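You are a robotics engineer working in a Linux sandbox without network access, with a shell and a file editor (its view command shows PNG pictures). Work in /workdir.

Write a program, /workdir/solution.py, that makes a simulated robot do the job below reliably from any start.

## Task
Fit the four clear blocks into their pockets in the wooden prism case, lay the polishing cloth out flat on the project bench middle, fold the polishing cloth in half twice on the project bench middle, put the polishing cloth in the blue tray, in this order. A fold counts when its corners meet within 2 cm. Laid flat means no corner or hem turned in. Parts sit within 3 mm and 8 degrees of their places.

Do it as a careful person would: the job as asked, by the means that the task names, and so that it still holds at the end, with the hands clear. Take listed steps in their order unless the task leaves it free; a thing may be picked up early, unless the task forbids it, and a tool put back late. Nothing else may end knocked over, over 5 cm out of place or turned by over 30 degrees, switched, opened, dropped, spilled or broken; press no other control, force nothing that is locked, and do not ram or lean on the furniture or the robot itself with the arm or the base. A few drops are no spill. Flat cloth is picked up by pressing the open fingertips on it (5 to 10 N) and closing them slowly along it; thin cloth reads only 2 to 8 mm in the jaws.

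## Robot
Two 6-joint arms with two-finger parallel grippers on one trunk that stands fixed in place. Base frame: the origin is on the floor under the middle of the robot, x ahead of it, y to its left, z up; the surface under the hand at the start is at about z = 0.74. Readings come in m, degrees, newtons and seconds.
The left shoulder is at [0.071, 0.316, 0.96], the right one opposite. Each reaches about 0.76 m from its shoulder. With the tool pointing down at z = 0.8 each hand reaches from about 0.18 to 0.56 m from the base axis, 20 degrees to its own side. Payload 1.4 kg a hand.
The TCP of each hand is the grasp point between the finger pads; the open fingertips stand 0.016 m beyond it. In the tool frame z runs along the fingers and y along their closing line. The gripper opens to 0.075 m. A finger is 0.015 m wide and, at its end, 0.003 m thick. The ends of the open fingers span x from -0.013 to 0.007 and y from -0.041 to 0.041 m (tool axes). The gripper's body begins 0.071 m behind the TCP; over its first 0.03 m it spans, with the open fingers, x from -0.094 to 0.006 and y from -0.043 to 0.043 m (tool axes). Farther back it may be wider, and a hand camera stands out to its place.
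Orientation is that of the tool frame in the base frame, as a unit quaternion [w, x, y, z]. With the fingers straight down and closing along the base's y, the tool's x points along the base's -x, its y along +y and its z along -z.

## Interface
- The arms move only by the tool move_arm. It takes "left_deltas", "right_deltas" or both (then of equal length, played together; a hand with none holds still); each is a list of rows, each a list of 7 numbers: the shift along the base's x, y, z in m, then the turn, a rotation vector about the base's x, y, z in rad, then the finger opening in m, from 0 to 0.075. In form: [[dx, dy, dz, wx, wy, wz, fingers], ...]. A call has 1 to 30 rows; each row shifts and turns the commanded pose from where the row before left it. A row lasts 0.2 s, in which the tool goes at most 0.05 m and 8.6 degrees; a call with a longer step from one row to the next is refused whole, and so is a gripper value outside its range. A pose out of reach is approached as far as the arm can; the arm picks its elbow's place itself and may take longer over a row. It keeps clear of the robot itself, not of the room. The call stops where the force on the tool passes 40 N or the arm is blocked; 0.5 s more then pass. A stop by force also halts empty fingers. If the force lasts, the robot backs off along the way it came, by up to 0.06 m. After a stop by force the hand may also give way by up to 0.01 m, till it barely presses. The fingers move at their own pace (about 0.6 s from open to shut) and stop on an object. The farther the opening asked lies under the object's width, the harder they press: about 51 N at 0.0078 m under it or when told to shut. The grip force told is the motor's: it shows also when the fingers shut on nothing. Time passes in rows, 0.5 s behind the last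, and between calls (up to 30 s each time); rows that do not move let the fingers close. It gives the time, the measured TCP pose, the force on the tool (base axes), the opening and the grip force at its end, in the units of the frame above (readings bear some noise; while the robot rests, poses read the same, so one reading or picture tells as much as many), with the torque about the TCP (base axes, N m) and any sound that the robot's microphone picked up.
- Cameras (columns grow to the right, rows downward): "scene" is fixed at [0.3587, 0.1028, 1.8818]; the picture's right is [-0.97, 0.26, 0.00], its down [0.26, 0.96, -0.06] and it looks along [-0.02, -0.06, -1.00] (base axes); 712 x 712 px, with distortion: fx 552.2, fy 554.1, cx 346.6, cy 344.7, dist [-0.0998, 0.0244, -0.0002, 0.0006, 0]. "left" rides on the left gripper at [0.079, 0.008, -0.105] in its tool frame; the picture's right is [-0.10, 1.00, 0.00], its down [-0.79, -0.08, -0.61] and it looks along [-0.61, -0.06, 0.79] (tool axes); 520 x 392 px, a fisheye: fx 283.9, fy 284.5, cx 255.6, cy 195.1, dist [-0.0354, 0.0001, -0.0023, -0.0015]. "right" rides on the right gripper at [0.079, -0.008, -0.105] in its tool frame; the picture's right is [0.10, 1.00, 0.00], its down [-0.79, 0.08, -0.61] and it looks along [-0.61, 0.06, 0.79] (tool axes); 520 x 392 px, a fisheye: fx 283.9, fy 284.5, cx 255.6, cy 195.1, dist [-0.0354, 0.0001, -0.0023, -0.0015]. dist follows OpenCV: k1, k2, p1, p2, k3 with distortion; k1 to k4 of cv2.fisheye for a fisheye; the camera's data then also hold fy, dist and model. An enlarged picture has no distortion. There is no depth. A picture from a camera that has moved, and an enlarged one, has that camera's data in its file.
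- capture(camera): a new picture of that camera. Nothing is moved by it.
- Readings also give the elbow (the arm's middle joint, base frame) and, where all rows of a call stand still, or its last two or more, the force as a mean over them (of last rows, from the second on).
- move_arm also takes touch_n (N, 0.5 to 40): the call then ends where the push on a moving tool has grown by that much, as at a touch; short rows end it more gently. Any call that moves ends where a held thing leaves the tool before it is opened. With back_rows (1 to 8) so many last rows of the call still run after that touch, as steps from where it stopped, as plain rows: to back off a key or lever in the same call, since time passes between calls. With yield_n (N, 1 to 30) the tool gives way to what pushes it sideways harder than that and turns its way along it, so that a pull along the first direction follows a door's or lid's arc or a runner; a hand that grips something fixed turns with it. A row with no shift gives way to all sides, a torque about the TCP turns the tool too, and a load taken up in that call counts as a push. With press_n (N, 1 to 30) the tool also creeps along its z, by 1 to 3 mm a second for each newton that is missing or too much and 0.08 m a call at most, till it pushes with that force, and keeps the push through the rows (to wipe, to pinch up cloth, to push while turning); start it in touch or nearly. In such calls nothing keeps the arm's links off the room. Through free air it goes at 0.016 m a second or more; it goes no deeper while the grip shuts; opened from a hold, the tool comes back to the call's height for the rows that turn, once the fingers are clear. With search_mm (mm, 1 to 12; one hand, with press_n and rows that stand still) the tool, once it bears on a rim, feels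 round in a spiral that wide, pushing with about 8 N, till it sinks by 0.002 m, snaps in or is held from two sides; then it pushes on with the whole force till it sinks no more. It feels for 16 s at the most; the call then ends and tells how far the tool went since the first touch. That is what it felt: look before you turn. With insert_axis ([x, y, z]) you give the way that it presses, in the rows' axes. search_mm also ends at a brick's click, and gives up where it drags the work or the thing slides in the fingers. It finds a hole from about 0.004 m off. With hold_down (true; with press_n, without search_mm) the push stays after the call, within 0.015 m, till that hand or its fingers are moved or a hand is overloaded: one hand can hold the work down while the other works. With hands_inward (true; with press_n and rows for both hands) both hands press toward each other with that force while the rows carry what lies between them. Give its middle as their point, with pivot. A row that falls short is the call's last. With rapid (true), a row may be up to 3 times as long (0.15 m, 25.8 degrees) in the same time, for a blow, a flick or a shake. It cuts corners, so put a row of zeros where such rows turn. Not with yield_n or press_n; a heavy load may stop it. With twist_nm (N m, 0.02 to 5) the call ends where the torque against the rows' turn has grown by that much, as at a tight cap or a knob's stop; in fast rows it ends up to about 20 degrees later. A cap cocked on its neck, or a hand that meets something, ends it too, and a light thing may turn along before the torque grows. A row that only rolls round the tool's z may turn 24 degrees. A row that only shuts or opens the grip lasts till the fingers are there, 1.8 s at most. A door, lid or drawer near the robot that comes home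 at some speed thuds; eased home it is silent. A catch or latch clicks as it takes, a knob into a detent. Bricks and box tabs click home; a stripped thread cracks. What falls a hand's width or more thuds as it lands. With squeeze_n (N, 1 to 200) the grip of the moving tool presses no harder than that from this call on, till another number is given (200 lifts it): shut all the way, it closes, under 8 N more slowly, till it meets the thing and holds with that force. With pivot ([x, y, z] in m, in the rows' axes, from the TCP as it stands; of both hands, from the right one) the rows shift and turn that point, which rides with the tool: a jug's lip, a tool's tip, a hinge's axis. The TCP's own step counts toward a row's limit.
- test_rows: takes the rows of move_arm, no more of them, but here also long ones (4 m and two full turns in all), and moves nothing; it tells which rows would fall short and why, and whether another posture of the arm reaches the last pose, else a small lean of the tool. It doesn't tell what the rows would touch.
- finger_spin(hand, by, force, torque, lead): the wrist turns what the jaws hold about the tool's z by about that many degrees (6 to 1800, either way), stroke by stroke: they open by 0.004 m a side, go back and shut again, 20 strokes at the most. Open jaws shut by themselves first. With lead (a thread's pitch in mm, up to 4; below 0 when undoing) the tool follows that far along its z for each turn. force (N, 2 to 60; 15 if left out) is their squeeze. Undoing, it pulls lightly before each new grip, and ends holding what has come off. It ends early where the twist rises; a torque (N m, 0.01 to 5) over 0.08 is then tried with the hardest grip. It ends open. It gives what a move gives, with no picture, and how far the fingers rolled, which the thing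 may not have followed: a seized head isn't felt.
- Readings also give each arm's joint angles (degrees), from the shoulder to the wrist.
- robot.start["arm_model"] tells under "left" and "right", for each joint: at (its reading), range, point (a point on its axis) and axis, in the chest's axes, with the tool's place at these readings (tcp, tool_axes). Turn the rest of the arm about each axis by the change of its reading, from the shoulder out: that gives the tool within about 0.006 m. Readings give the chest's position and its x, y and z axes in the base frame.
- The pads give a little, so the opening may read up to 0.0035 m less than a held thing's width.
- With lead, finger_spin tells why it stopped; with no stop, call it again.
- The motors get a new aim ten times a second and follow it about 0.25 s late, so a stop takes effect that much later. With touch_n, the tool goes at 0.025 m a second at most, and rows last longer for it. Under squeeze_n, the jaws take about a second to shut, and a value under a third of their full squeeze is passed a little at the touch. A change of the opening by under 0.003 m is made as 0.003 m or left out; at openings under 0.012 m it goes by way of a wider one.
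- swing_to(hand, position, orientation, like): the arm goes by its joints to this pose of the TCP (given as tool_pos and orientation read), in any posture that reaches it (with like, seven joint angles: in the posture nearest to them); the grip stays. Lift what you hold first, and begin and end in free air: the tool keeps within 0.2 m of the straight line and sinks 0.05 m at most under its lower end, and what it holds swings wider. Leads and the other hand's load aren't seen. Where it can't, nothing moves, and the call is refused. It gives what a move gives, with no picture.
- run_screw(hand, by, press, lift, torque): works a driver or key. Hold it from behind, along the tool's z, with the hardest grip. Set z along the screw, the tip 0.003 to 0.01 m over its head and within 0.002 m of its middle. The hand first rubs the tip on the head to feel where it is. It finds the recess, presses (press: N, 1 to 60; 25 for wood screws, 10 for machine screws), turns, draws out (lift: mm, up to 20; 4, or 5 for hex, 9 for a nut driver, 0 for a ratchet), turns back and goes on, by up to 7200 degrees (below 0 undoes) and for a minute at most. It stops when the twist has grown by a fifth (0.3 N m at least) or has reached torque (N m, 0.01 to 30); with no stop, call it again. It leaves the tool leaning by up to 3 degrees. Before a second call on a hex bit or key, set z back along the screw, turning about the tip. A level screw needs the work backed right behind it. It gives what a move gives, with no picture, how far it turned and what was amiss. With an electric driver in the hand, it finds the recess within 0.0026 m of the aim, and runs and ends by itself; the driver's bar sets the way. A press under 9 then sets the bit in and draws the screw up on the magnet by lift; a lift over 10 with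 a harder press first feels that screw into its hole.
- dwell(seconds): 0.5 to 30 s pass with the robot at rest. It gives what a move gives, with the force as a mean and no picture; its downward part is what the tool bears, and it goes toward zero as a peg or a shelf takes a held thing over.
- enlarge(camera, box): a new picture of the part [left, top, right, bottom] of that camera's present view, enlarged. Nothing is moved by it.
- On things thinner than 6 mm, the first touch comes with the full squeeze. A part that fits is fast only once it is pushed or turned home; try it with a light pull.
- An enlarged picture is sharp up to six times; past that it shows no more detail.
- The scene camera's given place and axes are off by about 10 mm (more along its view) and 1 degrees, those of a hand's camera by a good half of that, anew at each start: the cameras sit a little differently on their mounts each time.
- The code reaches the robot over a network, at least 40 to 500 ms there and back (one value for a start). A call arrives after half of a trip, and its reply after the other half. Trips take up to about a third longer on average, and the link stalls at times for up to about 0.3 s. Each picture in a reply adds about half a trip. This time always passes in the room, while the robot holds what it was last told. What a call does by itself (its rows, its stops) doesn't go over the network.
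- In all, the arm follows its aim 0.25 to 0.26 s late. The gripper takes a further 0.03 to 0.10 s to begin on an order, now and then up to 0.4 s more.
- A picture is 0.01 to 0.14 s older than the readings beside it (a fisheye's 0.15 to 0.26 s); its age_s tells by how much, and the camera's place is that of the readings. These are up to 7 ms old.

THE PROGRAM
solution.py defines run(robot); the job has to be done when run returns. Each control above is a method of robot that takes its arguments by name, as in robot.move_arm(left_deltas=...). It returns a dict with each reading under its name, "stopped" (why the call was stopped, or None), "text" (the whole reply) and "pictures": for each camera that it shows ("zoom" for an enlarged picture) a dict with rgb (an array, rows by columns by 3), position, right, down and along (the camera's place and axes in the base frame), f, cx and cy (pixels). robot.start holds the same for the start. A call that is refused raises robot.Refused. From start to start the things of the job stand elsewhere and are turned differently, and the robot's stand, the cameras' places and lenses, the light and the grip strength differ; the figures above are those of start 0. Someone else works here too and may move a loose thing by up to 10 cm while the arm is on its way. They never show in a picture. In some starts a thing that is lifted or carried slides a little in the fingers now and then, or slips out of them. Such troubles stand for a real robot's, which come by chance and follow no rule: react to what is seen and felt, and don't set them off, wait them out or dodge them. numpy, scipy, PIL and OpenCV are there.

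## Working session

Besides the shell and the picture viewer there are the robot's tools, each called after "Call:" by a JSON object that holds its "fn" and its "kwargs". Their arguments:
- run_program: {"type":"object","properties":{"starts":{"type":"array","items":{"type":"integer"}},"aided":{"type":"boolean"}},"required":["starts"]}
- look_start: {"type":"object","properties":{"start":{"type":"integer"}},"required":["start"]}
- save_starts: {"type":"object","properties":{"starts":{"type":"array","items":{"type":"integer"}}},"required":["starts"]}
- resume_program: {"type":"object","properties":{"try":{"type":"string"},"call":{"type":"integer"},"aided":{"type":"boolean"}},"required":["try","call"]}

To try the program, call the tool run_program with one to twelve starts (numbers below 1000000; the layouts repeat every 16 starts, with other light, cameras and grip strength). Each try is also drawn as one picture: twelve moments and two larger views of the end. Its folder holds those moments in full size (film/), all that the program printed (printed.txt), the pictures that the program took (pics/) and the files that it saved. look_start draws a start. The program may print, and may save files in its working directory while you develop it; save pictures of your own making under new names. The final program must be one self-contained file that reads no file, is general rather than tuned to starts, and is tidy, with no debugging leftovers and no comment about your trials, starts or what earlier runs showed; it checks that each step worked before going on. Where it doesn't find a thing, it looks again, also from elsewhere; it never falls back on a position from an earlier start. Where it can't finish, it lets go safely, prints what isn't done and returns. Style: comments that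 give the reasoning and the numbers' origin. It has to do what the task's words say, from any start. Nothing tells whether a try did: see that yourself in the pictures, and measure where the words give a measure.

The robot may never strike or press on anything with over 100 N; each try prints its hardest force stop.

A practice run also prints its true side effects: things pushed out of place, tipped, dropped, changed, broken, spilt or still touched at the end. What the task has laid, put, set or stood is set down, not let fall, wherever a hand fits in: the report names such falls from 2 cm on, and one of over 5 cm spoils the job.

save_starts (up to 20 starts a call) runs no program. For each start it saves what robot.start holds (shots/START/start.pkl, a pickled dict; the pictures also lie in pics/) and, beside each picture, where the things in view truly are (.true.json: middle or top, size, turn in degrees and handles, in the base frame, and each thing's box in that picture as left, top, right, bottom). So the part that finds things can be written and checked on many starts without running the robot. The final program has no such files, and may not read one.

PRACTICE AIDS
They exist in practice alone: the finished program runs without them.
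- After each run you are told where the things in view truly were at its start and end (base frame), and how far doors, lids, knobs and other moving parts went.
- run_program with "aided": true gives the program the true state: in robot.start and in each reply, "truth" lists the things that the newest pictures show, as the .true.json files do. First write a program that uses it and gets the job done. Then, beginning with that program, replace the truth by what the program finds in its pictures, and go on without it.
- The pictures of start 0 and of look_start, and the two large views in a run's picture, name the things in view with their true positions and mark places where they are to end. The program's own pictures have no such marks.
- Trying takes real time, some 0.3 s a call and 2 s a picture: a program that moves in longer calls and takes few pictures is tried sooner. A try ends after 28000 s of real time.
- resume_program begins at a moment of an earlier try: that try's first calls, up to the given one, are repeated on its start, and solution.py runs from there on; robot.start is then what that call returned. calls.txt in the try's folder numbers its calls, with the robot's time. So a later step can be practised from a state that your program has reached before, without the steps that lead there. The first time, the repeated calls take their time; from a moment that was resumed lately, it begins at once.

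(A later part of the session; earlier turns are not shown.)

```bash
cd /workdir; cat src/k_clothhands.py; cat src/j_cloth.py
```

```text
# ---------------------------------------------------------------------------
# Handling cloth. Moves are given for the fingertips; the hands lean as their reach demands.
# ---------------------------------------------------------------------------

FINGERTIP = vec(0.004, 0, TIP)
PINCH_SPAN = 0.04       # a narrower pinch often fails to raise a pleat in this cloth
PINCH_FORCE = 8.0

# Where the fingertips are to be. `roll` tips the wrist to the right of `facing`; `lean` is free if not given.
Goal = namedtuple("Goal", "tip facing roll lean", defaults=(0.0, None))


def fingertip(T):
    return apply(T, FINGERTIP)


def tip_pose(goal, facing, lean):
    R = turn(along(facing) * goal.roll) @ tool_axes(facing, lean)
    return pose(R, goal.tip - R @ FINGERTIP)


def goal_of(T):
    facing, roll = wrap(heading(T[:3, 1]) - math.pi / 2), math.asin(T[2, 1])
    return Goal(fingertip(T), facing, roll, math.atan2(T[:3, 2] @ along(facing), -T[2, 2] / math.cos(roll)))


def stance_of(T):
    return vec(*goal_of(T)[1::2])


class ClothHands:
    def __init__(self, place):
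        self.place, self.rig, self.room = place, place.rig, place.room
        self.facing_play = 30 * DEG

    def strain(self, hand, goal, stance, other=None):
        """How awkward a stance (facing, lean) is at a goal; from 50 on it can't be taken.
        `other` is the bulk of the other arm."""
        T = tip_pose(goal, *stance)
        q = hand.joints(T)
        margins = vec((spare(q) - 2 * DEG) / (12 * DEG), self_clearance(q) / 0.02,
                      (self.room.body_clearance(hand, T) - 0.005) / 0.02,
                      1 if other is None else (space_between(hand.bulk(T), other) - 0.015) / 0.04)
        leaning = (stance[1] - 10 * DEG) / (40 * DEG) if goal.lean is None else (stance[1] - goal.lean) / (8 * DEG)
        return ((wrap(stance[0] - goal.facing) / self.facing_play) ** 2 + leaning ** 2
                + 3 * (np.maximum(0, 1 - margins) ** 2).sum() + 50 * (margins.min() < 0))

    def best_stance(self, hand, goal, near=None, other=None):
        """(strain, stance) at a goal; the search starts from the stance `near`."""
        def best_of(stances):
            return min((self.strain(hand, goal, stance, other), *stance) for stance in stances)

        best = best_of([(goal.facing, goal.lean or 0.0)] + ([] if near is None else [near]))
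        if best[0] > 50 or near is None:
            best = min(best, best_of(itertools.product(goal.facing + vec(-50, -25, 0, 25, 50) * DEG, np.arange(-16, 90, 11) * DEG)))
        for step in vec(8, 4, 2) * DEG:
            while (nearby := best_of(best[1:] + step * np.array([[1, 0], [-1, 0], [0, 1], [0, -1]])))[0] < best[0]:
                best = nearby
        return best[0], vec(*best[1:])

    def poses_for(self, goals, near=None):
        """The summed strain and the tool poses for {hand: goal}, with the arms clear of each other."""
        stances, strains = {hand: near and stance_of(near[hand]) for hand in goals}, {}
        bulks = {}
        for hand in list(goals) * len(goals):
            other = next((bulk for owner, bulk in bulks.items() if owner is not hand), None)
            strains[hand], stances[hand] = self.best_stance(hand, goals[hand], stances[hand], other)
            bulks[hand] = hand.bulk(tip_pose(goals[hand], *stances[hand]))
            if len(bulks) == 2 and space_between(*bulks.values()) > 0.055:
                break
        return sum(strains.values()), {hand: tip_pose(goals[hand], *stances[hand]) for hand in goals}

    def steady(self, stations):
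        """A hand that changes its lean twists what it has pinched. Finds for each hand the way round and the one
        lean that suit all stations best; gives the strain, and the stations with that filled in."""
        options = {}
        for hand in stations[0]:
            rated = []
            for sense, lean in itertools.product((1, -1), np.arange(-20, 46, 5) * DEG):
                goals = [Goal(tip, facing + (sense < 0) * math.pi, roll * sense, lean) for tip, facing, roll, _ in (s[hand] for s in stations)]
                rated.append((sum(self.strain(hand, goal, goal[1::2]) for goal in goals) + (lean / (60 * DEG)) ** 2, goals))
            options[hand] = [(strain, goals, [hand.bulk(tip_pose(goal, *goal[1::2])) for goal in goals])
                             for strain, goals in sorted(rated, key=lambda option: option[0])[:12]]

        def together(pair):
            spaces = [space_between(*bulks) for bulks in zip(*(option[2] for option in pair))] if len(pair) == 2 else []
            return sum(option[0] for option in pair) + sum(3 * max(0, 1 - (space - 0.015) / 0.04) ** 2 + 50 * (space < 0.015) for space in spaces)

        best = min(itertools.product(*options.values()), key=together)
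        return together(best), [dict(zip(options, goals)) for goals in zip(*(option[1] for option in best))]

    def lead(self, *stations, speed=0.12):
        """Leads hands together through stations, each {hand: goal}. Says whether they got there."""
        hands = list(stations[0])
        poses, ways = {hand: hand.aim for hand in hands}, {hand: [] for hand in hands}
        last = np.array([np.hstack(goal_of(hand.aim)[:3]) for hand in hands])
        for station in stations:
            end = np.array([np.hstack(station[hand][:3]) for hand in hands])
            end[:, 3] = last[:, 3] + wrap(end[:, 3] - last[:, 3])
            pieces = int(max(np.linalg.norm((end - last)[:, :3], axis=1).max() / 0.06, np.abs(end - last)[:, 3].max() / (15 * DEG))) + 1
            for marks in np.linspace(last, end, pieces + 1)[1:]:
                strain, onward = self.poses_for({hand: Goal(mark[:3], *mark[3:], station[hand].lean) for hand, mark in zip(hands, marks)}, poses)
                if strain > 50:
                    log('  strained', marks.ravel(), [stance_of(T) / DEG for T in onward.values()])
                rows = max(rows_needed(poses[hand], onward[hand], speed) for hand in hands)
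                for hand in hands:
                    ways[hand] += line(poses[hand], onward[hand], rows=rows)
                poses = onward
            last = end
        return self.follow({hand: eased(hand.aim, way) for hand, way in ways.items()})

    def follow(self, ways):
        """Plays ways to their end. The robot stops when a pleat settles in the jaws just as when it slips out;
        the hands go on in both cases, and the next picture tells how the cloth lies."""
        for _ in range(4):
            stopped = self.rig.play(ways)
            if stopped:
                log('  STOP', stopped, [l for l in self.rig.robot.last['text'].split('\n') if 'row' in l], [hand.opening for hand in ways])
            if not stopped or "left the" not in stopped:
                break
            row = np.argmin(sum(np.array([np.linalg.norm(gap(hand.at, T)[:3]) for T in way]) for hand, way in ways.items()))
            ways = {hand: way[row:] for hand, way in ways.items()}
        return not stopped

    def grip_for(self, hand, lie, point, facing):
        """(strain, pose) of the pinch nearest to a point that has both fingertips 8 mm inside the outline."""
        spots = at_height(box_points((-0.05, -0.05, 0), (0.05, 0.05, 0), (51, 51, 1))[:, :2] + point[:2], BENCH_Z)
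        # Leaning as far as the bench allows, a hand reaches 0.63 m from its shoulder.
        costs = np.linalg.norm(spots[:, :2] - point[:2], axis=1) + 3 * np.maximum(0, np.linalg.norm((spots - hand.shoulder)[:, :2], axis=1) - 0.63)
        tip, stance = spots[np.argmin(costs + (lie.depth(spots) < 0.015))], None
        for _ in range(2):
            strain, stance = self.best_stance(hand, Goal(tip, facing), stance)
            across = along(stance[0] + math.pi / 2) * (PINCH_SPAN / 2 + 0.0015)
            tip = spots[np.argmin(costs + 20 * np.maximum(0, 0.008 - np.minimum(lie.depth(spots + across), lie.depth(spots - across))))]
        T = tip_pose(Goal(tip, facing), *stance)
        return strain + 50 * (self.room.clearance(apply(raised(T, 0.004), finger_points(PINCH_SPAN)), bench=False) < 0.003), T

    def holds(self, hand):
        """Shut on nothing the jaws read 0; one pleat of this cloth reads 1.6 mm."""
        return hand.opening > 0.0007

    def hover(self, poses, span=PINCH_SPAN):
        """Takes hands through free air to just over their pinches."""
        goals = {hand: goal_of(raised(T, 0.085))._replace(lean=None) for hand, T in poses.items()}
        ways = {hand: free_way(self.room, hand, hand.aim, T) for hand, T in self.poses_for(goals, poses)[1].items()}
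        if self.rig.play(ways, {hand: span for hand in ways}):
            log('  STOP hover', [l for l in self.rig.robot.last['text'].split('\n') if 'row' in l])

    def pinch(self, poses, force=PINCH_FORCE):
        """Presses the open fingertips on the cloth and shuts them slowly; says whether they all hold it."""
        rig, poses = self.rig, dict(poses)
        self.lead({hand: goal_of(raised(T, 0.035)) for hand, T in poses.items()}, {hand: goal_of(raised(T, 0.012)) for hand, T in poses.items()})
        ways = {}
        for hand, T in poses.items():
            log('   miss', (gap(raised(T, 0.012), hand.at) * S6).round(1))
            poses[hand] = T = shifted(T, -np.clip(gap(hand.aim, hand.at)[:3], -0.004, 0.004) * vec(1, 1, 0))
            ways[hand] = line(hand.aim, T, rows=2) + line(T, hand.pressing(T, force), rows=3)
        if rig.play({hand: way + way[-1:] * 9 for hand, way in ways.items()}, {hand: hand.grip * np.r_[np.ones(6), np.linspace(1, 0, 8)] for hand in ways}):
            log('  STOP pinch', rig.robot.last['stopped'])
            rig.play({hand: way[-1:] * 4 for hand, way in ways.items()}, {hand: np.linspace(hand.opening, 0, 4) for hand in ways})
        for hand, T in poses.items():
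            log('  ', rig.robot.n, hand.side, 'shut', (gap(T, hand.at) * S6).round(1), 'F', hand.force, hand.opening, rig.robot.last[hand.side + '_grasp_force'], (stance_of(T) / DEG).round())
        self.follow({hand: line(hand.aim, T, rows=2) + [raised(T, 0.012)] for hand, T in poses.items()})
        log('   up', [hand.opening for hand in poses])
        return all(map(self.holds, poses))

    def undo_pinch(self, outward, span=PINCH_SPAN):
        """Sets pinched cloth down and opens the jaws while they press on it, which pulls the pleat flat.
        Each hand gives way in its direction `outward`, so that its inner finger stays where it is."""
        if any(fingertip(hand.aim)[2] > BENCH_Z + 0.03 for hand in outward):
            return self.let_go(*outward)
        ways, jaws = {}, np.r_[0, 0, 0, np.linspace(0.014, span + 0.004, 5), [span + 0.004] * 5]
        for hand, direction in outward.items():
            T = raised(hand.aim, BENCH_Z - fingertip(hand.aim)[2])
            across = T[:3, 1] * (T[:3, 1] @ direction)
            steps = [shifted(T, across * opening / 2) for opening in jaws[2:9]]
            ways[hand] = [T, hand.pressing(T, PINCH_FORCE / 2)] + [hand.pressing(step, PINCH_FORCE) for step in steps]
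            ways[hand] += [steps[-1]] + line(steps[-1], raised(steps[-1], 0.04), rows=3)
        if self.rig.play(ways, {hand: jaws for hand in ways}):
            log('  STOP undo', self.rig.robot.last['stopped'])
            self.let_go(*outward, span=span)

    def stretch(self, span):
        """Moves the hands apart till the cloth between them is taut, which shows as their lag behind their
        aims (about 2 N at 6 mm each). Gives the distance of the fingertips with that pull eased."""
        left, right = self.rig.hands
        apart = unit(fingertip(left.aim) - fingertip(right.aim))
        while True:
            distance = (fingertip(left.at) - fingertip(right.at)) @ apart
            lag = (fingertip(left.aim) - fingertip(right.aim)) @ apart - distance
            if lag > 0.012 or distance > 1.4 * SIDE or not (self.holds(left) and self.holds(right)):
                return distance - 0.25 * lag
            step = 0.009 + max(0, span - distance) / 2
            if not self.lead({hand: goal_of(shifted(hand.aim, apart * hand.sign * step)) for hand in (left, right)}, speed=0.08):
                return distance

    def let_go(self, *hands, span=PINCH_SPAN):
        """Opens the jaws and draws the fingers out along themselves."""
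        self.rig.play({hand: [hand.aim] * 4 for hand in hands}, {hand: np.linspace(0.014, span, 4) for hand in hands})
        self.lead({hand: goal_of(shifted(hand.aim, 0.02 * EZ - 0.04 * hand.aim[:3, 2])) for hand in hands})

    def shove(self, grips, middle, to, turned):
        """Slides and turns folded cloth under the open fingertips; its plies hold to each other better than
        to the bench. `grips` gives each hand its goal on the cloth, whose `middle` is to go `to`."""
        self.facing_play = 5 * DEG
        reach = max(np.linalg.norm(goal.tip - middle) for goal in grips.values())
        count = int(max(abs(turned) / (4.5 * DEG), (np.linalg.norm(to - middle) + abs(turned) * reach) / 0.014)) + 1
        steps = []
        for share in np.arange(count + 1) / count:
            carried = pose(turn(EZ * turned * share), middle + (to - middle) * share + 0.004 * EZ)
            goals = {hand: Goal(apply(carried, goal.tip - middle), goal.facing + turned * share) for hand, goal in grips.items()}
            steps.append(self.poses_for(goals, steps[-1] if steps else None)[1])
        self.hover(steps[0], OPEN)
        self.lead({hand: goal_of(raised(T, 0.014)) for hand, T in steps[0].items()})
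        ways = {}
        for hand in grips:
            pressed = [hand.pressing(step[hand], 7) for step in steps]
            ways[hand] = (line(hand.aim, steps[0][hand], rows=2) + line(steps[0][hand], pressed[0], rows=3) + pressed[1:] + pressed[-1:]
                          + line(steps[-1][hand], raised(steps[-1][hand], 0.04), rows=4))
        self.follow(ways)
        log(' shove', [hand.side for hand in grips], turned / DEG)


# ---------------------------------------------------------------------------
# Seeing the cloth
# ---------------------------------------------------------------------------

SIDE = 0.35

Tip = namedtuple("Tip", "place inward clean")      # clean: from 0 to 1, how like a corner of the cloth it is


def redness(rgb):
    return np.log((rgb[..., 0] + 8) / (rgb[..., 1] + 8))


def line_through(points):
    """The line that fits the points: their middle, its direction from first to last, and how far they stray."""
    middle = points.mean(0)
    _, spreads, axes = np.linalg.svd(points - middle, full_matrices=False)
    return middle, axes[0] * np.sign(axes[0] @ (points[-1] - points[0])), spreads[1] / math.sqrt(len(points))


class Lie:
    """How the cloth lies, by its outline seen from above."""

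    def __init__(self, view, low, high, bare=0.05):
        """`bare` is the redness of the bench."""
        self.bounds, self.bare = (low, high), bare
        self.plan, mask = self.cloth_in(view)
        plan = self.plan
        self.cloth_at_first = mask
        core = blobs_in(ndimage.binary_opening(mask, iterations=5), 0.003, plan.step)
        if not core:
            raise Trouble("the cloth can't be seen")
        self.mask = ndimage.binary_fill_holes(ndimage.binary_dilation(core[0], iterations=15, mask=ndimage.binary_opening(mask)))
        contour = max(cv2.findContours(self.mask.astype(np.uint8), cv2.RETR_EXTERNAL, cv2.CHAIN_APPROX_NONE)[0], key=len)
        if cv2.contourArea(contour, oriented=True) < 0:
            contour = np.ascontiguousarray(contour[::-1])
        self.rim = plan.place(contour[:, 0])        # anticlockwise
        self.vertices = plan.place(cv2.approxPolyDP(contour, 5, True)[:, 0])
        self.share = self.mask.sum() * plan.step ** 2 / SIDE ** 2
        self.middle = plan.xy[self.mask].mean(0)
        self.depths = cv2.distanceTransform(self.mask.astype(np.uint8), cv2.DIST_L2, 5) * plan.step

    def cloth_in(self, view):
        plan = Plan(view, *self.bounds, 0.001, BENCH_Z + 0.002)
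        return plan, plan.seen & (redness(cv2.GaussianBlur(plan.rgb, (0, 0), 0.8)) > self.bare + CLOTH_RED)

    def strayed(self, view):
        """The area of cloth that a later view shows outside this outline; parts of it may be hidden."""
        outside = self.cloth_in(view)[1] & ~ndimage.binary_dilation(self.cloth_at_first, iterations=3)
        return ndimage.binary_opening(outside).sum() * self.plan.step ** 2

    def depth(self, points):
        """How far points lie inside the outline; 0 outside."""
        return sample(self.depths, (np.asarray(points)[..., :2] - self.plan.low) / self.plan.step)

    def rim_from(self, point):
        return np.roll(self.rim, -np.linalg.norm(self.rim - point, axis=1).argmin(), 0)

    def tips(self):
        """The pointed places of the outline. At a corner of the cloth two straight hems meet squarely."""
        tips = []
        for point in self.vertices:
            rim = self.rim_from(point)
            (a, onward, stray_a), (b, back, stray_b) = line_through(rim[6:55]), line_through(rim[-6:-55:-1])
            angle = (heading(back) - heading(onward)) % (2 * math.pi)
            if 0 < angle < 145 * DEG:
                meeting = a + onward * cross2(b - a, back) / cross2(onward, back)
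                blunt = np.linalg.norm(rim - meeting, axis=1).min()
                clean = math.exp(-((angle - 90 * DEG) / (22 * DEG)) ** 2 - ((stray_a + stray_b) / 0.005) ** 2 - (blunt / 0.011) ** 2)
                tips.append(Tip(meeting if blunt < 0.005 else point, unit(onward + back), clean))
        return tips

    def bulge(self, a, b):
        """How far the shorter stretch of the outline between two of its points strays from a straight line."""
        rim = self.rim_from(a)
        end = np.linalg.norm(rim - b, axis=1).argmin()
        return min(np.abs(cross2(part - a, unit(b - a))).max() for part in (rim[:end + 1], rim[end:]))

    def quadrangle(self):
        """The four corners (anticlockwise) at which lines along the outline's sides meet, and how far
        that figure and the outline are apart at the worst place."""
        corners = cv2.boxPoints(cv2.minAreaRect(self.rim.astype(np.float32))).astype(float)
        corners = corners[::int(np.sign(cross2(corners[1] - corners[0], corners[2] - corners[1])))]
        for _ in range(3):
            lines = []
            for a, b in zip(corners, np.roll(corners, -1, 0)):
                nearest = cdist(np.linspace(a, b, 41)[4:-4], self.rim).argmin(1)
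                lines.append(line_through(self.rim[nearest])[:2])
            corners = np.array([p + u * cross2(q - p, v) / (cross2(u, v) + 1e-9) for (p, u), (q, v) in zip(lines[-1:] + lines, lines)])
        return corners, self.shortfall(corners)

    def full_square(self):
        """The corners (anticlockwise) of the cloth's full square, laid along as much of the outline as can be."""
        def misfit(placing):
            beyond = np.abs((self.rim[::4] - placing[:2]) @ turn(EZ * placing[2])[:2, :2]).max(1) - SIDE / 2
            return (np.minimum(np.abs(beyond), 0.008) + np.maximum(beyond, 0) / 2).mean()

        placings = []
        for yaw in np.arange(0, 90, 1.5) * DEG:
            axes = turn(EZ * yaw)[:2, :2]
            flush = np.array([(self.rim @ axes).min(0) + SIDE / 2 + 0.002, (self.rim @ axes).max(0) - SIDE / 2 - 0.002])
            placings += [np.r_[axes @ middle, yaw] for middle in itertools.product(*flush.T)]
        first = min(placings, key=misfit)
        best = minimize(misfit, first, method="Nelder-Mead", options={"initial_simplex": first + np.r_[np.zeros((1, 3)), np.diag([0.003, 0.003, 0.02])]}).x
        return np.array([best[:2] + along(best[2] + angle * DEG)[:2] * SIDE / math.sqrt(2) for angle in (45, 135, 225, 315)])

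    def shortfall(self, corners):
        """How far a figure with these corners and the outline are apart at the worst place."""
        apart = cdist(np.linspace(corners, np.roll(corners, -1, 0), 100).reshape(-1, 2), self.rim)
        return max(apart.min(0).max(), apart.min(1).max())


def side_lengths(corners):
    return np.linalg.norm(np.roll(corners, -1, 0) - corners, axis=1)


def halving_line(corners, direction):
    """The middles of the two opposite sides whose connection runs most nearly in this direction."""
    middles = at_height((corners + np.roll(corners, -1, 0)) / 2, BENCH_Z)
    first = max(range(4), key=lambda i: unit(middles[i - 2] - middles[i]) @ along(direction))
    return middles[first], middles[first - 2]
```

```bash
cd /workdir; cat src/b_motion.py; cat src/dev.py; cat src/e37b.py; cat mk.sh last.sh both.sh
```

```text
# ---------------------------------------------------------------------------
# Moving the arms
# ---------------------------------------------------------------------------

class Trouble(Exception):
    """A step that cannot be finished."""


# Where the camera sits on the left tool, from the robot's description.
CAMERA_AXES = np.array([[-0.0975, 0.9952, 0.0], [-0.7869, -0.0771, -0.6122], [-0.6093, -0.0597, 0.7907]])
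CAMERA_MOUNT = pose(Rotation.from_matrix(CAMERA_AXES.T).as_matrix(), (0.0793, 0.0077, -0.1046))
# Measured on this kind of arm, joint by joint: friction leaves the motor this far short of its
# command, and the gears' play leaves the link this far short of the motor.
STICKING = vec(0.22, 0.8, 0.48, 0.35, 0.34, 0.35) * DEG
GEAR_PLAY = vec(0.145, 0.055, 0.0, 0.0, 0.07, 0.03) * DEG
LAG = STICKING + GEAR_PLAY
STIFFNESS = vec(80, 80, 80, 10, 10, 10)     # N m for each rad that a joint is held off its command


class Hand:
    """One arm. `at` is where its tool truly is, `aim` where it was last sent. Each joint's command
    runs ahead of the aim by `lead`, in the way that the joint moves, to make up for its lag."""

    def __init__(self, side, reply):
        self.side = side
        self.sign = 1 if side == "left" else -1
        self.shoulder = JOINT_POINTS[0] * vec(1, self.sign, 1)
        self.mount = CAMERA_MOUNT if side == "left" else MIRROR @ CAMERA_MOUNT @ np.diag([-1.0, 1, 1, 1])
        self.drawn_mount = self.mount
        self.lens = View(reply["pictures"][side])
        self.base = np.eye(4)       # how the arm as a whole is out of place, and each joint's zero
        self.offsets = np.zeros(6)
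        self.gear_side = np.zeros(6)
        self.lead = np.zeros(6)
        self.motors = None
        self.grip = OPEN
        self.read(reply)
        self.command = self.aim = self.reading

    def read(self, reply):
        w, x, y, z = reply[self.side + "_orientation"]
        self.reading = pose(Rotation.from_quat([x, y, z, w]).as_matrix(), reply[self.side + "_tool_pos"])
        self.opening = reply[self.side + "_opening"]
        self.force = np.array(reply.get(self.side + "_mean force", reply[self.side + "_force"]), float)
        motors = joints_for(self.side, self.reading)
        if self.motors is not None:
            self.gear_side = np.clip(self.gear_side + (motors - self.motors) / (0.13 * DEG), -1, 1)
        self.motors = motors

    @property
    def links(self):
        """The joint angles, but for the offsets that calibration finds."""
        return self.motors - GEAR_PLAY * self.gear_side

    @property
    def at(self):
        return self.pose_at(self.links)

    def pose_at(self, q):
        return self.base @ forward(self.side, q + self.offsets)

    def joints(self, T):
        return joints_for(self.side, inverse(self.base) @ T) - self.offsets

    def own_view(self, picture):
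        """A picture just taken by this hand's camera, with the fingers and their rail masked."""
        view = View(picture)
        view.T, view.links = self.at @ self.mount, self.links
        view.blind = np.zeros(view.rgb.shape[:2], np.uint8)
        rail = np.array([[x, y, -0.056] for x in (0.006, -0.03) for y in np.linspace(-0.065, 0.065, 7)])
        for part in fingers_at(self.opening) + [np.r_[rail, rail - 0.05 * EZ]]:
            padded = (part[:, None] + 0.0012 * np.r_[np.eye(3), -np.eye(3)]).reshape(-1, 3)
            pixels = np.clip(view.project(apply(self.at, padded)), -2e4, 2e4)
            cv2.fillConvexPoly(view.blind, cv2.convexHull(np.round(pixels).astype(np.int32)), 1)
        view.blind[ndimage.binary_dilation(view.rgb.max(2) == 0, iterations=3)] = 1      # the lens's black corners
        return view

    def reaches(self, *poses, margin=2 * DEG):
        return all(spare(q) >= margin and self_clearance(q) > 0 for q in map(self.joints, poses))

    def bulk(self, T):
        """The hand and forearm at T, as the middles and radii of balls that cover them."""
        frames = link_frames(self.joints(T))
        elbow, wrist, palm = (apply(frames[i], JOINT_POINTS[i + 1]) * vec(1, self.sign, 1) for i in (1, 2, 3))
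        return (np.r_[apply(T, HAND_OUTLINE), np.linspace(elbow, wrist, 6), [palm]],
                np.r_[np.full(len(HAND_OUTLINE), 0.008), np.full(7, 0.05)])

    def pressing(self, T, newtons):
        """The aim at which fingertips that rest on the bench at T press straight down, without sliding."""
        q = self.joints(T)
        heights = vec(*(apply(self.pose_at(q + 1e-4 * e), TIP * EZ)[2] for e in np.eye(6)))
        return self.pose_at(q - newtons * (heights - apply(T, TIP * EZ)[2]) / 1e-4 / STIFFNESS)

    def next_command(self, T):
        """Takes T as the new aim. A joint's lead changes sides within about 0.15 degrees of travel."""
        q = self.joints(T)
        travel = q - self.joints(self.aim)
        limit = np.maximum(LAG, np.abs(self.lead) - np.abs(travel) / 4)
        self.lead = np.clip(self.lead + travel * LAG / (0.075 * DEG), -limit, limit)
        self.aim = T
        return forward(self.side, np.clip(q + self.lead, JOINT_LOW, JOINT_HIGH))

    def trim_lead(self):
        """Sets the leads so that the joints that are still off their aim move onto it."""
        error = self.joints(self.aim) - self.links
        way = np.sign(error)
        wanted = way * np.maximum(0.85 * LAG, way * (self.lead + 0.85 * error))
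        self.lead = np.where(np.abs(error) > vec(0.025, 0.03, 0.04, 0.07, 0.07, 0.12) * DEG, wanted, self.lead)


def space_between(first, second):
    return (cdist(first[0], second[0]) - first[1][:, None] - second[1]).min()


def between(A, B, share):
    return nudged(A, gap(A, B) * share)


def rows_needed(A, B, speed):
    """Rows last 0.2 s and may hold 0.05 m and 8.6 degrees; some of that is left for the lead."""
    step = gap(A, B)
    return max(1, math.ceil(max(np.linalg.norm(step[:3]) / min(0.2 * speed, 0.04),
                                np.linalg.norm(step[3:]) / (7 * DEG)) - 1e-6))


def line(A, B, speed=0.2, rows=None):
    rows = rows or rows_needed(A, B, speed)
    return [between(A, B, (i + 1) / rows) for i in range(rows)]


def sweep(hand, A, B, speed=0.2):
    """A way from A to B that turns the wrist as the joints allow. The TCP swings round the shoulder;
    where that leaves the reach it follows the joints' own arc, but never goes lower."""
    qa, qb = hand.joints(A), hand.joints(B)
    shoulder = hand.shoulder * vec(1, 1, 0)
    a, b = (vec(np.linalg.norm(p[:2]), heading(p), p[2]) for p in (A[:3, 3] - shoulder, B[:3, 3] - shoulder))
    rows = rows_needed(A, B, speed)
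    while True:
        shares = np.arange(1, rows + 1)[:, None] / rows
        arc = [hand.pose_at(q) for q in qa + (qb - qa) * shares]
        way = [pose(T[:3, :3], shoulder + along(azimuth) * radius + EZ * z)
               for T, (radius, azimuth, z) in zip(arc, a + (b - a) * shares)]
        if min(spare(hand.joints(T)) for T in way) < min(DEG, spare(qa), spare(qb)) - 1e-6:
            way = [raised(T, max(0, S[2, 3] - T[2, 3])) for T, S in zip(arc, way)]
        if all(rows_needed(P, Q, speed) == 1 for P, Q in zip([A] + way, way)) or rows > 150:
            return way
        rows += 1 + rows // 8


def eased(start, way):
    """The way with its last row drawn out over three, so that the arm does not swing past."""
    before = way[-2] if len(way) > 1 else start
    return way[:-1] + [between(before, way[-1], share) for share in (0.62, 0.9, 1.0)]


class Rig:
    """The robot, moved and seen in true base coordinates as far as they are known."""

    def __init__(self, robot):
        self.robot = robot
        self.left, self.right = Hand("left", robot.start), Hand("right", robot.start)
        self.hands = (self.left, self.right)
        self.scene = View(robot.start["pictures"]["scene"])

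    def note(self, reply):
        for hand in self.hands:
            hand.read(reply)
        return reply

    def play(self, ways, grips=None, **options):
        """Moves hands through lists of true poses, one a row. `grips` gives a hand one opening,
        or one for each row. Returns why the move was stopped, or None."""
        count = max(len(way) for way in ways.values())
        grips = {hand: np.clip(np.broadcast_to((grips or {}).get(hand, hand.grip), count), 0, OPEN) for hand in ways}
        done = 0
        while done < count:
            deltas, passed = {hand.side + "_deltas": [] for hand in ways}, {hand: [] for hand in ways}
            for i in range(done, done + math.ceil((count - done) / math.ceil((count - done) / 30))):
                for hand, way in ways.items():
                    step = gap(hand.command, hand.next_command(way[min(i, len(way) - 1)]))
                    step /= max(1, np.linalg.norm(step[:3]) / 0.0495, np.linalg.norm(step[3:]) / (8.5 * DEG))
                    hand.command, hand.grip = nudged(hand.command, step), float(grips[hand][i])
                    deltas[hand.side + "_deltas"].append([float(v) for v in step] + [hand.grip])
                    passed[hand].append((hand.command, hand.aim, hand.lead, hand.grip))
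                done = i + 1
            reply = self.note(self.robot.move_arm(**deltas, **options))
            short = re.search(r"(left|right) hand out of reach.*?row (\d+)", reply["text"])
            if reply["stopped"] or short:
                for hand in ways:
                    if short:       # the row that fell short was the call's last
                        hand.command, hand.aim, hand.lead, hand.grip = passed[hand][int(short[2]) - 1]
                    if not short or short[1] == hand.side:
                        hand.command, hand.aim, hand.lead = hand.reading, hand.at, np.zeros(6)
                return reply["stopped"] or "out of reach"
        return None

    def move(self, hand, *poses, speed=0.2, grip=None, **options):
        """Straight moves through the poses."""
        way = []
        for T in poses:
            way += line(way[-1] if way else hand.aim, T, speed)
        return self.play({hand: eased(hand.aim, way)}, None if grip is None else {hand: grip}, **options)

    def home_in(self, hand, *poses, speed=0.06):
        """Moves through poses that lie along one way. While the joints keep their directions they keep
        their errors too, so what is missed at each pose is allowed for at the next. Gives that miss."""
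        miss = np.zeros(3)
        for T in poses:
            if self.move(hand, shifted(T, -miss), speed=speed):
                break
            miss = np.clip(gap(hand.aim, hand.at)[:3], -0.004, 0.004)
        return miss

    def settle(self, *hands, within=0.001, tries=3):
        """Works off what friction has left of the last move."""
        for _ in range(tries):
            errors = {hand: gap(hand.at, hand.aim) for hand in hands}
            off = [hand for hand, e in errors.items()
                   if np.linalg.norm(e[:3]) > within or np.linalg.norm(e[3:]) > within * 12]
            if not off:
                return
            for hand in off:
                hand.trim_lead()
            self.play({hand: [hand.aim] * 2 for hand in off})

    def set_grip(self, hand, opening, rows=1, **options):
        return self.play({hand: [hand.aim] * rows}, {hand: np.linspace(hand.grip, opening, rows + 1)[1:]}, **options)

    def allows(self, hand, way):
        """Asks the robot whether the hand can go through this way from where it is."""
        stride = max(3, math.ceil(len(way) / 28))
        marks = [hand.command] + [forward(hand.side, hand.joints(T)) for T in way[::-1][::stride][::-1]]
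        rows = [[float(v) for v in gap(A, B)] + [hand.grip] for A, B in zip(marks, marks[1:])]
        try:
            return "fall short" not in self.robot.test_rows(**{hand.side + "_deltas": rows})["text"]
        except self.robot.Refused:
            return False

    def reset_command(self, hand):
        """Pressing leaves the command somewhere unknown; swing_to, in free air, sets it outright."""
        x, y, z, w = Rotation.from_matrix(hand.reading[:3, :3]).as_quat()
        hand.command, hand.aim, hand.lead = hand.reading, hand.at, np.zeros(6)
        self.note(self.robot.swing_to(hand=hand.side, position=hand.command[:3, 3].tolist(),
                                      orientation=[float(v) for v in (w, x, y, z)]))

    def look(self, hand=None, points=None):
        """A new picture by a hand's camera, or by the scene camera; enlarged round any points given."""
        camera, lens = (hand.side, hand.lens) if hand else ("scene", self.scene)
        if points is None:
            picture = self.robot.capture(camera=camera)["pictures"][camera]
        else:
            pixels = lens.pixels_of(apply(inverse(hand.at @ hand.mount if hand else lens.T), points))
            low, high = pixels.min(0), pixels.max(0)
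            half = np.clip((high - low).max() / 2, lens.size[0] / 14, lens.size[1] / 2 - 1)
            middle = np.clip((low + high) / 2, half, lens.size - 1 - half)
            box = [int(round(v)) for v in np.r_[middle - half, middle + half]]
            picture = self.robot.enlarge(camera=camera, box=box)["pictures"]["zoom"]
        if hand:
            return hand.own_view(picture)
        view = View(picture)
        view.T = self.scene.T
        return view

# ---- development only
import pickle as _pk, time as _tm
class Rec:
    """wraps the robot; logs all replies"""
    def __init__(s, robot):
        s.r=robot; s.start=robot.start; s.Refused=robot.Refused; s.n=0; s.f=open('log.pkl','wb'); s.truth={}
        s.keep('start',{},robot.start); s.t0=_tm.time()
    def keep(s,name,kw,r):
        for t in r.get('truth',[]): s.truth[t['name']]=t
        d={k:v for k,v in r.items() if k!='pictures'}
        d['pictures']={c:{a:b for a,b in p.items() if a!='rgb'} for c,p in r.get('pictures',{}).items()}
        _pk.dump((s.n,name,kw,d),s.f); s.f.flush()
    def note(s,_n,**kw):
        _pk.dump((s.n,'note:'+_n,kw,{}),s.f); s.f.flush()
    def __getattr__(s,name):
        f=getattr(s.r,name)
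        def g(**kw):
            r=f(**kw); s.n+=1; s.last=r; s.keep(name,kw,r); return r
        return g
np.set_printoptions(precision=4,suppress=True,linewidth=170)
_LOG=[None]
def log(*a):
    if _LOG[0] is None: _LOG[0]=open('log.txt','w')
    print(*a,file=_LOG[0]); _LOG[0].flush()
S6=vec(1e3,1e3,1e3,57.3,57.3,57.3)
def szoom(rig,c,half):
    u=rig.scene.project(vec(*c)); k=half*rig.scene.f[0]/np.linalg.norm(rig.scene.T[:3,3]-vec(*c))
    return rig.robot.enlarge(camera='scene',box=[int(v) for v in np.clip(np.r_[u-k,u+k],0,711)])
def quick(robot):
    """Rig and Place with a stored calibration (or a new one); also after a resume. -> robot,rig,place,start number"""
    resumed='scene' not in robot.start.get('pictures',{}) or robot.start.get('t',0)>0
    class Shim:
        def __getattr__(s,n): return getattr(robot,n)
    shim=Shim()
    if resumed:
        st=dict(robot.dwell(seconds=0.5)); st['pictures']={c:robot.capture(camera=c)['pictures'][c] for c in ('scene','left','right')}; shim.start=st
    rb=Rec(shim); rig=Rig(rb)
    if resumed:
        for h in rig.hands:
            h.grip=0.0 if h.opening<0.008 else h.opening
            rig.reset_command(h)
    place=Place(rig); key=tuple(np.round(rb.start['pictures']['scene']['position'],3).tolist())
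    if key in CALS:
        s,hands,scene,corner=CALS[key]
        for h,c in zip(rig.hands,hands):
            q=h.joints(h.aim); h.base,h.offsets,h.mount=[np.array(a) for a in c]; h.aim=h.pose_at(q)
        rig.scene.T=np.array(scene)
        place.room.front,place.room.left=corner or find_bench_corner(rig.look())
    else:
        s=KEYS.get(key); place.get_ready()
    rb.note('cal',hands=[(h.base,h.offsets,h.mount) for h in rig.hands],scene=rig.scene.T,front=place.room.front,left=place.room.left)
    return rb,rig,place,s
def truth_log(rig,tag,lie=None):
    t=rig.robot.truth.get('polishing cloth')
    extra=''
    if lie is not None:
        q,flaw=lie.quadrangle(); extra=f'share {lie.share:.2f} quad {(side_lengths(q)*1e3).round()} flaw {flaw*1e3:.0f}'
    if t:
        C=np.array(t['own_corners']); D=cdist(C,C)*1e3
        extra+=f" open {t['lies_open']} top {t['top_z']} mid {C.mean(0)[:2].round(3)} d01,23,12,03,02,13 {np.array([D[0,1],D[2,3],D[1,2],D[0,3],D[0,2],D[1,3]]).round()}"
        if tag in('hang','fold1','turned','fold2','tray','shoved'): extra+=f' C {((C-C.mean(0))*1e3).round().astype(int).tolist()}'
    log(rig.robot.n,'==',tag,extra,[h.opening for h in rig.hands] if tag=='hang' else '')
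def fold_log(rig,tag,poses):
    rig.look(rig.right); C=np.array(rig.robot.truth['polishing cloth']['own_corners']); D=cdist(C,C)*1e3
    P=[fingertip(T) for T in poses.values()]; a=heading(P[1]-P[0]); R=np.array([along(a-math.pi/2),along(a),EZ]); o=(P[0]+P[1])/2*vec(1,1,0)+EZ*BENCH_Z
    log('   ',rig.robot.n,tag,[h.opening for h in poses],((C-o)@R.T*1e3).round().astype(int).tolist(),np.array([D[0,1],D[2,3],D[1,2],D[0,3],D[0,2],D[1,3]]).round())

class Z(ClothJob):
    def true_corners(self, picture=True):
        if picture: self.rig.look(self.right)
        return np.array(self.rig.robot.truth['polishing cloth']['own_corners']) + self.offset

    def zlog(self, tag, both=False):
        if both: self.rig.look(self.left)
        C = self.true_corners(); D = cdist(C, C) * 1e3
        log('   ', self.rig.robot.n, tag, [h.opening for h in (self.right, self.left)], 'tips', [((fingertip(h.at) - BENCH_Z * EZ) * 1e3).round().astype(int).tolist() for h in (self.right, self.left)],
            ((C - BENCH_Z * EZ) * 1e3).round().astype(int).tolist(), np.array([D[0,1],D[2,3],D[1,2],D[0,3],D[0,2],D[1,3]]).round())
        return C

    def end_frame(self, lie):
        corners = at_height(lie.quadrangle()[0], BENCH_Z)
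        i = np.argmin((corners + np.roll(corners, -1, 0))[:, 0])
        a, b = corners[i], corners[(i + 1) % 4]
        middle = (a + b) / 2
        return middle, heading(corners.mean(0) - middle), np.linalg.norm(a - b) / 2

    def flip(self, lie, grips, span, force, marks, undo=False):
        R, L = self.right, self.left
        middle, yaw, half = self.end_frame(lie)

        def station(x, z):
            return {h: Goal(middle + along(yaw) * x + along(yaw + math.pi / 2) * h.sign * (half - g[1]) + EZ * z, yaw + g[2] * DEG) for h, g in grips.items()}
        self.facing_play = 10 * DEG
        strain, st = self.steady([station(grips[R][0], 0)] + [station(*m) for m in marks])
        log(' flip', list(grips.values()), span, force, 'strain', round(strain, 1), [(round(g.facing / DEG), round(g.lean / DEG)) for g in st[0].values()], 'yaw', round(yaw / DEG), 'middle', middle[:2])
        poses = self.poses_for(st[0])[1]
        self.rig.robot.note('pair', G=list(poses.values()))
        self.hover(poses, span)
        self.pinch(poses, force); self.zlog('up')
        self.lead(*st[1:4]); self.zlog('top', True)
        self.lead(*st[4:]); self.zlog('down', True)
        if undo: self.undo_pinch({h: np.zeros(3) for h in grips}, span)
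        else: self.let_go(*grips, span=0.035)
        self.tag = 'fold2'; self.look()

    def strokes(self, base, yaw, xs, aside, force=5, hands=None, travel=0.0, height=0.006):
        """pin and wipe with both hands along yaw, from base + x"""
        u = along(yaw); hands = hands or (self.right, self.left)
        self.facing_play = 8 * DEG
        def station(x):
            return {h: Goal(base + u * x + along(yaw + math.pi / 2) * h.sign * aside + EZ * height, yaw + math.pi / 2) for h in hands}
        strain, st = self.steady([station(x) for x in xs] + [station(xs[-1] + 0.03)])
        log(' strokes', round(strain, 1), [(round(g.facing / DEG), round(g.lean / DEG)) for g in st[0].values()])
        for k, goals in enumerate(st[:-1]):
            poses = self.poses_for(goals)[1]
            self.rig.robot.note('pair', G=list(poses.values()))
            if k == 0: self.hover(poses, 0.014)
            else:
                self.rig.play({h: line(h.aim, raised(T, 0.04), rows=4) for h, T in poses.items()}, {h: 0.014 for h in poses})
            self.lead({h: goal_of(raised(T, 0.035)) for h, T in poses.items()}, {h: goal_of(raised(T, 0.016)) for h, T in poses.items()})
            jaws, ways = np.linspace(0.014, OPEN, 8), {}
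            for hand, T in poses.items():
                steps = [shifted(T, T[:3, 1] * np.sign(T[:3, 1] @ u) * (opening - 0.014) / 2) for opening in jaws]
                pressed = [hand.pressing(step, force) for step in steps]
                ways[hand] = line(hand.aim, T, rows=2) + line(T, pressed[0], rows=3) + pressed[1:] + pressed[-1:] * 2 + line(steps[-1], raised(steps[-1], 0.04), rows=4)
            self.rig.play(ways, {h: np.r_[[0.014] * 4, jaws, [OPEN] * (len(w) - 12)] for h, w in ways.items()})
            self.zlog(f'stroke{k}', True)

    def begin(self, tag):
        self.tag = tag; lie = self.look()
        C = np.array(self.rig.robot.truth['polishing cloth']['own_corners'])
        q = lie.quadrangle()[0]
        self.offset = at_height([(q[cdist(C[:, :2], q).argmin(1)] - C[:, :2]).mean(0)], 0)[0]; log('offset', self.offset)
        return lie

def run(robot):
    robot,rig,place,s=quick(robot); job=Z(place); R,L=rig.right,rig.left
    try:
        place.park(); place.enter(TRAY, place.find(TRAY)[0])
        lie=job.begin('turned')
        exec(ACT)
        job.tag='fold2'; job.look()
    except Exception:
        import traceback; log(traceback.format_exc())
    log('end',robot.n,_tm.time()-robot.t0)
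#!/bin/bash
# mk.sh eN 'python line' : library + eNb.py + line
cd /workdir; (cat src/$1b.py; echo "$2") > src/$1.py; ./build.sh $1
#!/bin/bash
# log of the last run + montage of all its hand pictures and zooms
cd /workdir; date; d=$(ls -d runs/* | tail -1); cat $d/log.txt | cut -c1-250; cd src; COLS=${COLS:-5} SIZE=${SIZE:-390} python3 pm.py $(basename $d) ${@:-all}
#!/bin/bash
# both.sh run start : lies on top, hand views below -> v/b.png
cd /workdir/src; COLS=${HC:-4} K=${K:-1} CROP=${CROP:-90,0,430,250} python3 hm.py $1_start$2; SIZE=${SIZE:-450} python3 cm.py $1 $2; python3 -c "
from PIL import Image; import numpy as np
a,b=[np.array(Image.open('../v/'+f)) for f in ('a.png','b.png')]; w=max(a.shape[1],b.shape[1])
Image.fromarray(np.vstack([np.pad(x,((0,0),(0,w-x.shape[1]),(0,0))) for x in (a,b)])).save('../v/b.png')"
```

```bash
cd /workdir; cat src/h_setup.py; cat src/e_room.py; ls runs | tail -30
```

```text
# ---------------------------------------------------------------------------
# Getting to know the place
# ---------------------------------------------------------------------------

CASE = CaseShape()
CLOTH_RED = 0.21      # the cloth's redness is 0.43 over the bench's, the sheen on its folds' 0.25, the board's 0.13
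THING_NAMES = {CASE: "case", TRAY: "tray", BOARD: "board"}


def blobs_in(mask, least, step):
    """The mask's separate parts of at least this area (m2), the largest first."""
    labels, count = ndimage.label(mask)
    areas = np.bincount(labels.ravel())[1:] * step ** 2
    return [labels == i + 1 for i in np.argsort(-areas) if areas[i] >= least]


def hull_of(points):
    """The anticlockwise convex outline of level points, without its finest corners."""
    hull = cv2.convexHull(np.asarray(points[:, :2], np.float32))
    return cv2.approxPolyDP(hull, 0.002, True)[:, 0].astype(float)


class Place:
    """The robot at its bench: travel through free air, and what the scene camera tells."""

    def __init__(self, rig):
        self.rig = rig
        front, left = find_bench_corner(rig.scene)
        self.room = Room(front, left - 0.04)        # before calibration the wall may be 4 cm nearer

    def travel(self, hand, T, grip=None):
        """Takes a hand to T through free air; says whether it got there."""
        way = free_way(self.room, hand, hand.aim, T)
        return self.rig.play({hand: way}, None if grip is None else {hand: grip}) is None

    def park(self, board_in_view=False):
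        """Takes both hands to their resting poses, the right one first if the left is to turn inward."""
        goals = {hand: resting_pose(hand, board_in_view and hand is self.rig.left) for hand in self.rig.hands[::-1]}
        for attempt in range(3):
            ways = {hand: free_way(self.room, hand, hand.aim, T) for hand, T in goals.items()
                    if np.linalg.norm(gap(hand.aim, T)[:3]) > 0.03}
            if attempt or board_in_view:
                for hand, way in ways.items():
                    self.rig.play({hand: way})
            elif ways:
                self.rig.play(ways)

    def bench_map(self, view, z=BENCH_Z + 0.02):
        """The bench within the arms' reach, as a map, with its log colours less the bare bench's."""
        room = self.room
        plan = Plan(view, (room.front - 0.04, room.left - 1.2), (room.front + 0.66, room.left), 0.002, z)
        logs = np.log(cv2.GaussianBlur(plan.rgb, (0, 0), 1) + 8)
        plan.bare = np.median(logs[plan.seen & (plan.xy[..., 0] > room.front + 0.03)], 0)
        plan.logs = logs - plan.bare
        return plan

    def find(self, shape, view=None):
        """The case, tray or board by the scene camera: its pose and an enlarged view, or None."""
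        view, room = view or self.rig.look(), self.room
        yaws = np.arange(0, {CASE: 360, TRAY: 90, BOARD: 180}[shape], 6) * DEG
        roughs = search_for(view, shape, (room.front - 0.08, room.left - 1.25), (room.front + 0.66, room.left + 0.04), yaws)
        T = max((fit_shape(shape, rough, [view], (0.01, 0.006, 0.004), LEVEL) for rough in roughs[:3]), key=lambda fit: fit[1])[0]
        zoom = self.rig.look(None, ball(T[:3, 3], shape.radius + 0.025))
        T, share = sight(zoom, shape, T, 0.02)
        log('find', THING_NAMES[shape], T[:3, 3], yaw_of(T) / DEG, share)
        return (T, zoom) if share > 0.4 else None

    def enter(self, shape, T):
        """Notes where the case, tray or board stands."""
        T = level_pose(*T[:2, 3], BENCH_Z, yaw_of(T))
        self.room.things[THING_NAMES[shape]] = (CASE.box if shape is CASE else shape, T)
        return T

    def pose_of(self, shape):
        return self.room.things[THING_NAMES[shape]][1]

    def study(self, shape, visits):
        """Sightings of a thing for the calibration; `visits` lists (hand, how many views, from how far).
        They are taken again if the thing was moved meanwhile."""
        found = self.find(shape) or self.find(shape)
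        for _ in range(3):
            if not found:
                break
            T, view = found
            sightings = [(None, view, shape, inverse(view.T) @ T)]
            T = self.enter(shape, T)
            for hand, count, distances in visits:
                poses = viewpoints_round(self.room, hand, T[:3, 3], distances)
                for outlook in spread_out(hand, poses, count) if poses else []:
                    self.travel(hand, outlook)
                    view = self.rig.look(hand)
                    seen, share = sight(view, shape, T, 0.06)
                    if share > 0.6:
                        sightings.append((hand, view, shape, inverse(view.T) @ seen))
                self.park()
            found = self.find(shape)
            if found and np.linalg.norm((found[0] - T)[:2, 3]) < 0.003:
                return sightings
        raise Trouble(f"the {THING_NAMES[shape]} can't be made out")

    def get_ready(self):
        rig, sightings = self.rig, []
        self.park()
        for shape, visits in ((TRAY, [(rig.right, 6, (0.3, 0.38)), (rig.left, 3, (0.32, 0.42))]),
                              (CASE, [(rig.left, 7, (0.24, 0.3))])):
            sightings += self.study(shape, visits)
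            things = {shape: self.pose_of(shape) for _, _, shape, _ in sightings}
            errors = calibrate(rig, things, sightings)
            log('calibrated', len(sightings), (errors * 1e3).round(1))
            for thing, T in things.items():
                self.enter(thing, T)
            self.room.front, self.room.left = find_bench_corner(rig.look())

    def survey(self):
        """With the arms out of the way, notes all that stands on the bench. Gives the bench's map."""
        self.park(board_in_view=True)
        view, things = self.rig.look(), self.room.things
        for shape, name in THING_NAMES.items():
            if name in things and fit_shape(shape, things[name][1], [view], (0.003,), LEVEL * 1e-4)[1] > 0.55:
                continue        # it is where it was
            found = self.find(shape, view)
            if found:
                self.enter(shape, found[0])
        plan = self.bench_map(view)
        red, green, blue = plan.logs.transpose(2, 0, 1)
        plan.taken = plan.covered(apply(self.pose_of(TRAY), at_height(widened(TRAY.outline, 0.006), 0)))
        case = plan.covered(apply(self.pose_of(CASE), at_height(widened(CASE.box.outline, 0.006), 0)))
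        x, y = (plan.xy - (self.room.front, self.room.left)).transpose(2, 0, 1)
        grey = ndimage.binary_closing(red < -0.22, iterations=3)
        # The cloth is far redder than the bench, and the shirt beside the wall far bluer.
        # The grey tub stands in the far right corner, and goes on where the shelves hide it.
        for name, mask, height, onward in (("cloth", red - green > CLOTH_RED, 0.075, 0), ("shirt", blue - red > 0.55, 0.09, 0),
                                           ("tub", grey & (abs(x - 0.41) < 0.08) & (abs(y + 0.97) < 0.17), 0.13, 0.15)):
            things.pop(name, None)
            for blob in blobs_in(ndimage.binary_opening(mask & ~plan.taken & ~case, iterations=2), 0.001, plan.step)[:1]:
                outline = hull_of(np.r_[plan.xy[blob], plan.xy[blob] + (onward, 0)])
                things[name] = Prism(outline - outline.mean(0), 0, height), level_pose(*outline.mean(0), BENCH_Z, 0)
                plan.taken |= ndimage.binary_dilation(plan.covered(outline), iterations=5)
        return plan


# ---------------------------------------------------------------------------
# Keeping clear of the room
# ---------------------------------------------------------------------------

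class Room:
    """The bench, the wall at its left end, and what stands on the bench, as prisms by name."""

    def __init__(self, front, left):
        self.front, self.left = front, left
        self.things = {}

    def clearance(self, points, ignore=(), bench=True):
        """How far the nearest of the points stays from all that (3 cm counts as far)."""
        shelf = np.maximum(self.front + 0.48 - points[:, 0], BENCH_Z + 0.51 - points[:, 2]).min()
        least = min(0.03, shelf, self.left - 0.01 - points[:, 1].max(), points[:, 2].min() - BENCH_Z if bench else 1)
        low, high = points.min(0) - 0.03, points.max(0) + 0.03
        for name, (prism, T) in self.things.items():
            if name not in ignore and np.all(np.abs(T[:2, 3] - (low + high)[:2] / 2) < (high - low)[:2] / 2 + prism.radius):
                least = min(least, prism.distance(apply(inverse(T), points)).min())
        return least

    def within(self, name, point):
        """How far a point lies inside a thing's outline, seen from above (below 0: outside)."""
        if name not in self.things:
            return -1.0
        prism, T = self.things[name]
        return -outside_by(prism.outline, apply(inverse(T), point))

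    def body_clearance(self, hand, T):
        """The same for the hand's body and camera, and for the wrist, which is 9 cm thick."""
        frames = link_frames(hand.joints(T))
        wrist = np.array([apply(frames[2], JOINT_POINTS[3]), apply(frames[3], JOINT_POINTS[4])]) * vec(1, hand.sign, 1)
        return self.clearance(np.r_[apply(T, HAND_BODY), wrist + 0.045 * EY, wrist - 0.045 * EZ])

    def in_free_air(self, T):
        """Whether the whole hand is a hand's width over the bench, and off the wall."""
        points = apply(T, np.concatenate([HAND_BODY] + fingers_at(OPEN)))
        return points[:, 2].min() > BENCH_Z + 0.095 and points[:, 1].max() < self.left - 0.04


def resting_pose(hand, inward=False):
    """Close to the trunk, where the arm hides nothing in the bench's middle and is out of the other's
    way. Turned inward, the left arm uncovers the board too."""
    side = -hand.sign if inward else hand.sign
    return pose(tool_axes(side * (75 if side < 0 else 55) * DEG), (0.13, hand.shoulder[1] + side * 0.21, 0.98))


def drawn_in(hand, T):
    """T brought up to the height of free travel and, if far out, nearer to the shoulder."""
    out = (T[:3, 3] - hand.shoulder) * vec(1, 1, 0)
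    return pose(tool_axes(heading(out), 10 * DEG), hand.shoulder + unit(out) * np.clip(np.linalg.norm(out), 0.28, 0.4) - 0.03 * EZ)


def free_way(room, hand, A, B):
    """A way through free air from A to B: direct if that is clear, else by way of high poses near the shoulder."""
    def margins(poses):
        points = np.concatenate([apply(T, HAND_BODY) for T in poses])
        return vec(min(points[:, 2].min() - BENCH_Z - 0.105, 0), min(room.left - 0.037 - points[:, 1].max(), 0),
                   min(room.clearance(apply(T, HAND_OUTLINE), room.things.keys() - {"tub"}, bench=False) for T in poses))

    for stops in ([B], [drawn_in(hand, A), B], [drawn_in(hand, B), B], [pose(tool_axes(-20 * DEG), hand.shoulder + vec(0.28, -0.08, 0)), B]):
        way = []
        for T in stops:
            way += sweep(hand, way[-1] if way else A, T)
        if np.all(margins(way) > margins([A, B]) - vec(0.01, 0.003, 0.005)):
            break
    return eased(A, way)


def viewpoints_round(room, hand, target, distances):
    """Tool poses in free air from which the hand's camera sees the target."""
    poses = []
    for facing in heading(target - hand.shoulder) + np.arange(-100, 101, 25) * DEG:
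        for lean in vec(-35, -15, 5, 25) * DEG:
            for roll in vec(-15, 0, 15) * DEG:
                for distance in distances:
                    T = viewpoint(hand, target, distance, tool_axes(facing, lean) @ turn(EX * roll))
                    if room.in_free_air(T) and hand.reaches(T, margin=5 * DEG):
                        poses.append(T)
    return poses
043_start9
044_start0
044_start10
044_start12
044_start2
044_start3
044_start9
045_start0
045_start1
045_start10
045_start11
045_start13
045_start14
045_start15
045_start2
045_start3
045_start6
045_start8
045_start9
046_start0
046_start1
046_start12
046_start2
046_start7
046_start9
047_start0
048_start1
049_start0
050_start0
051_start0
```

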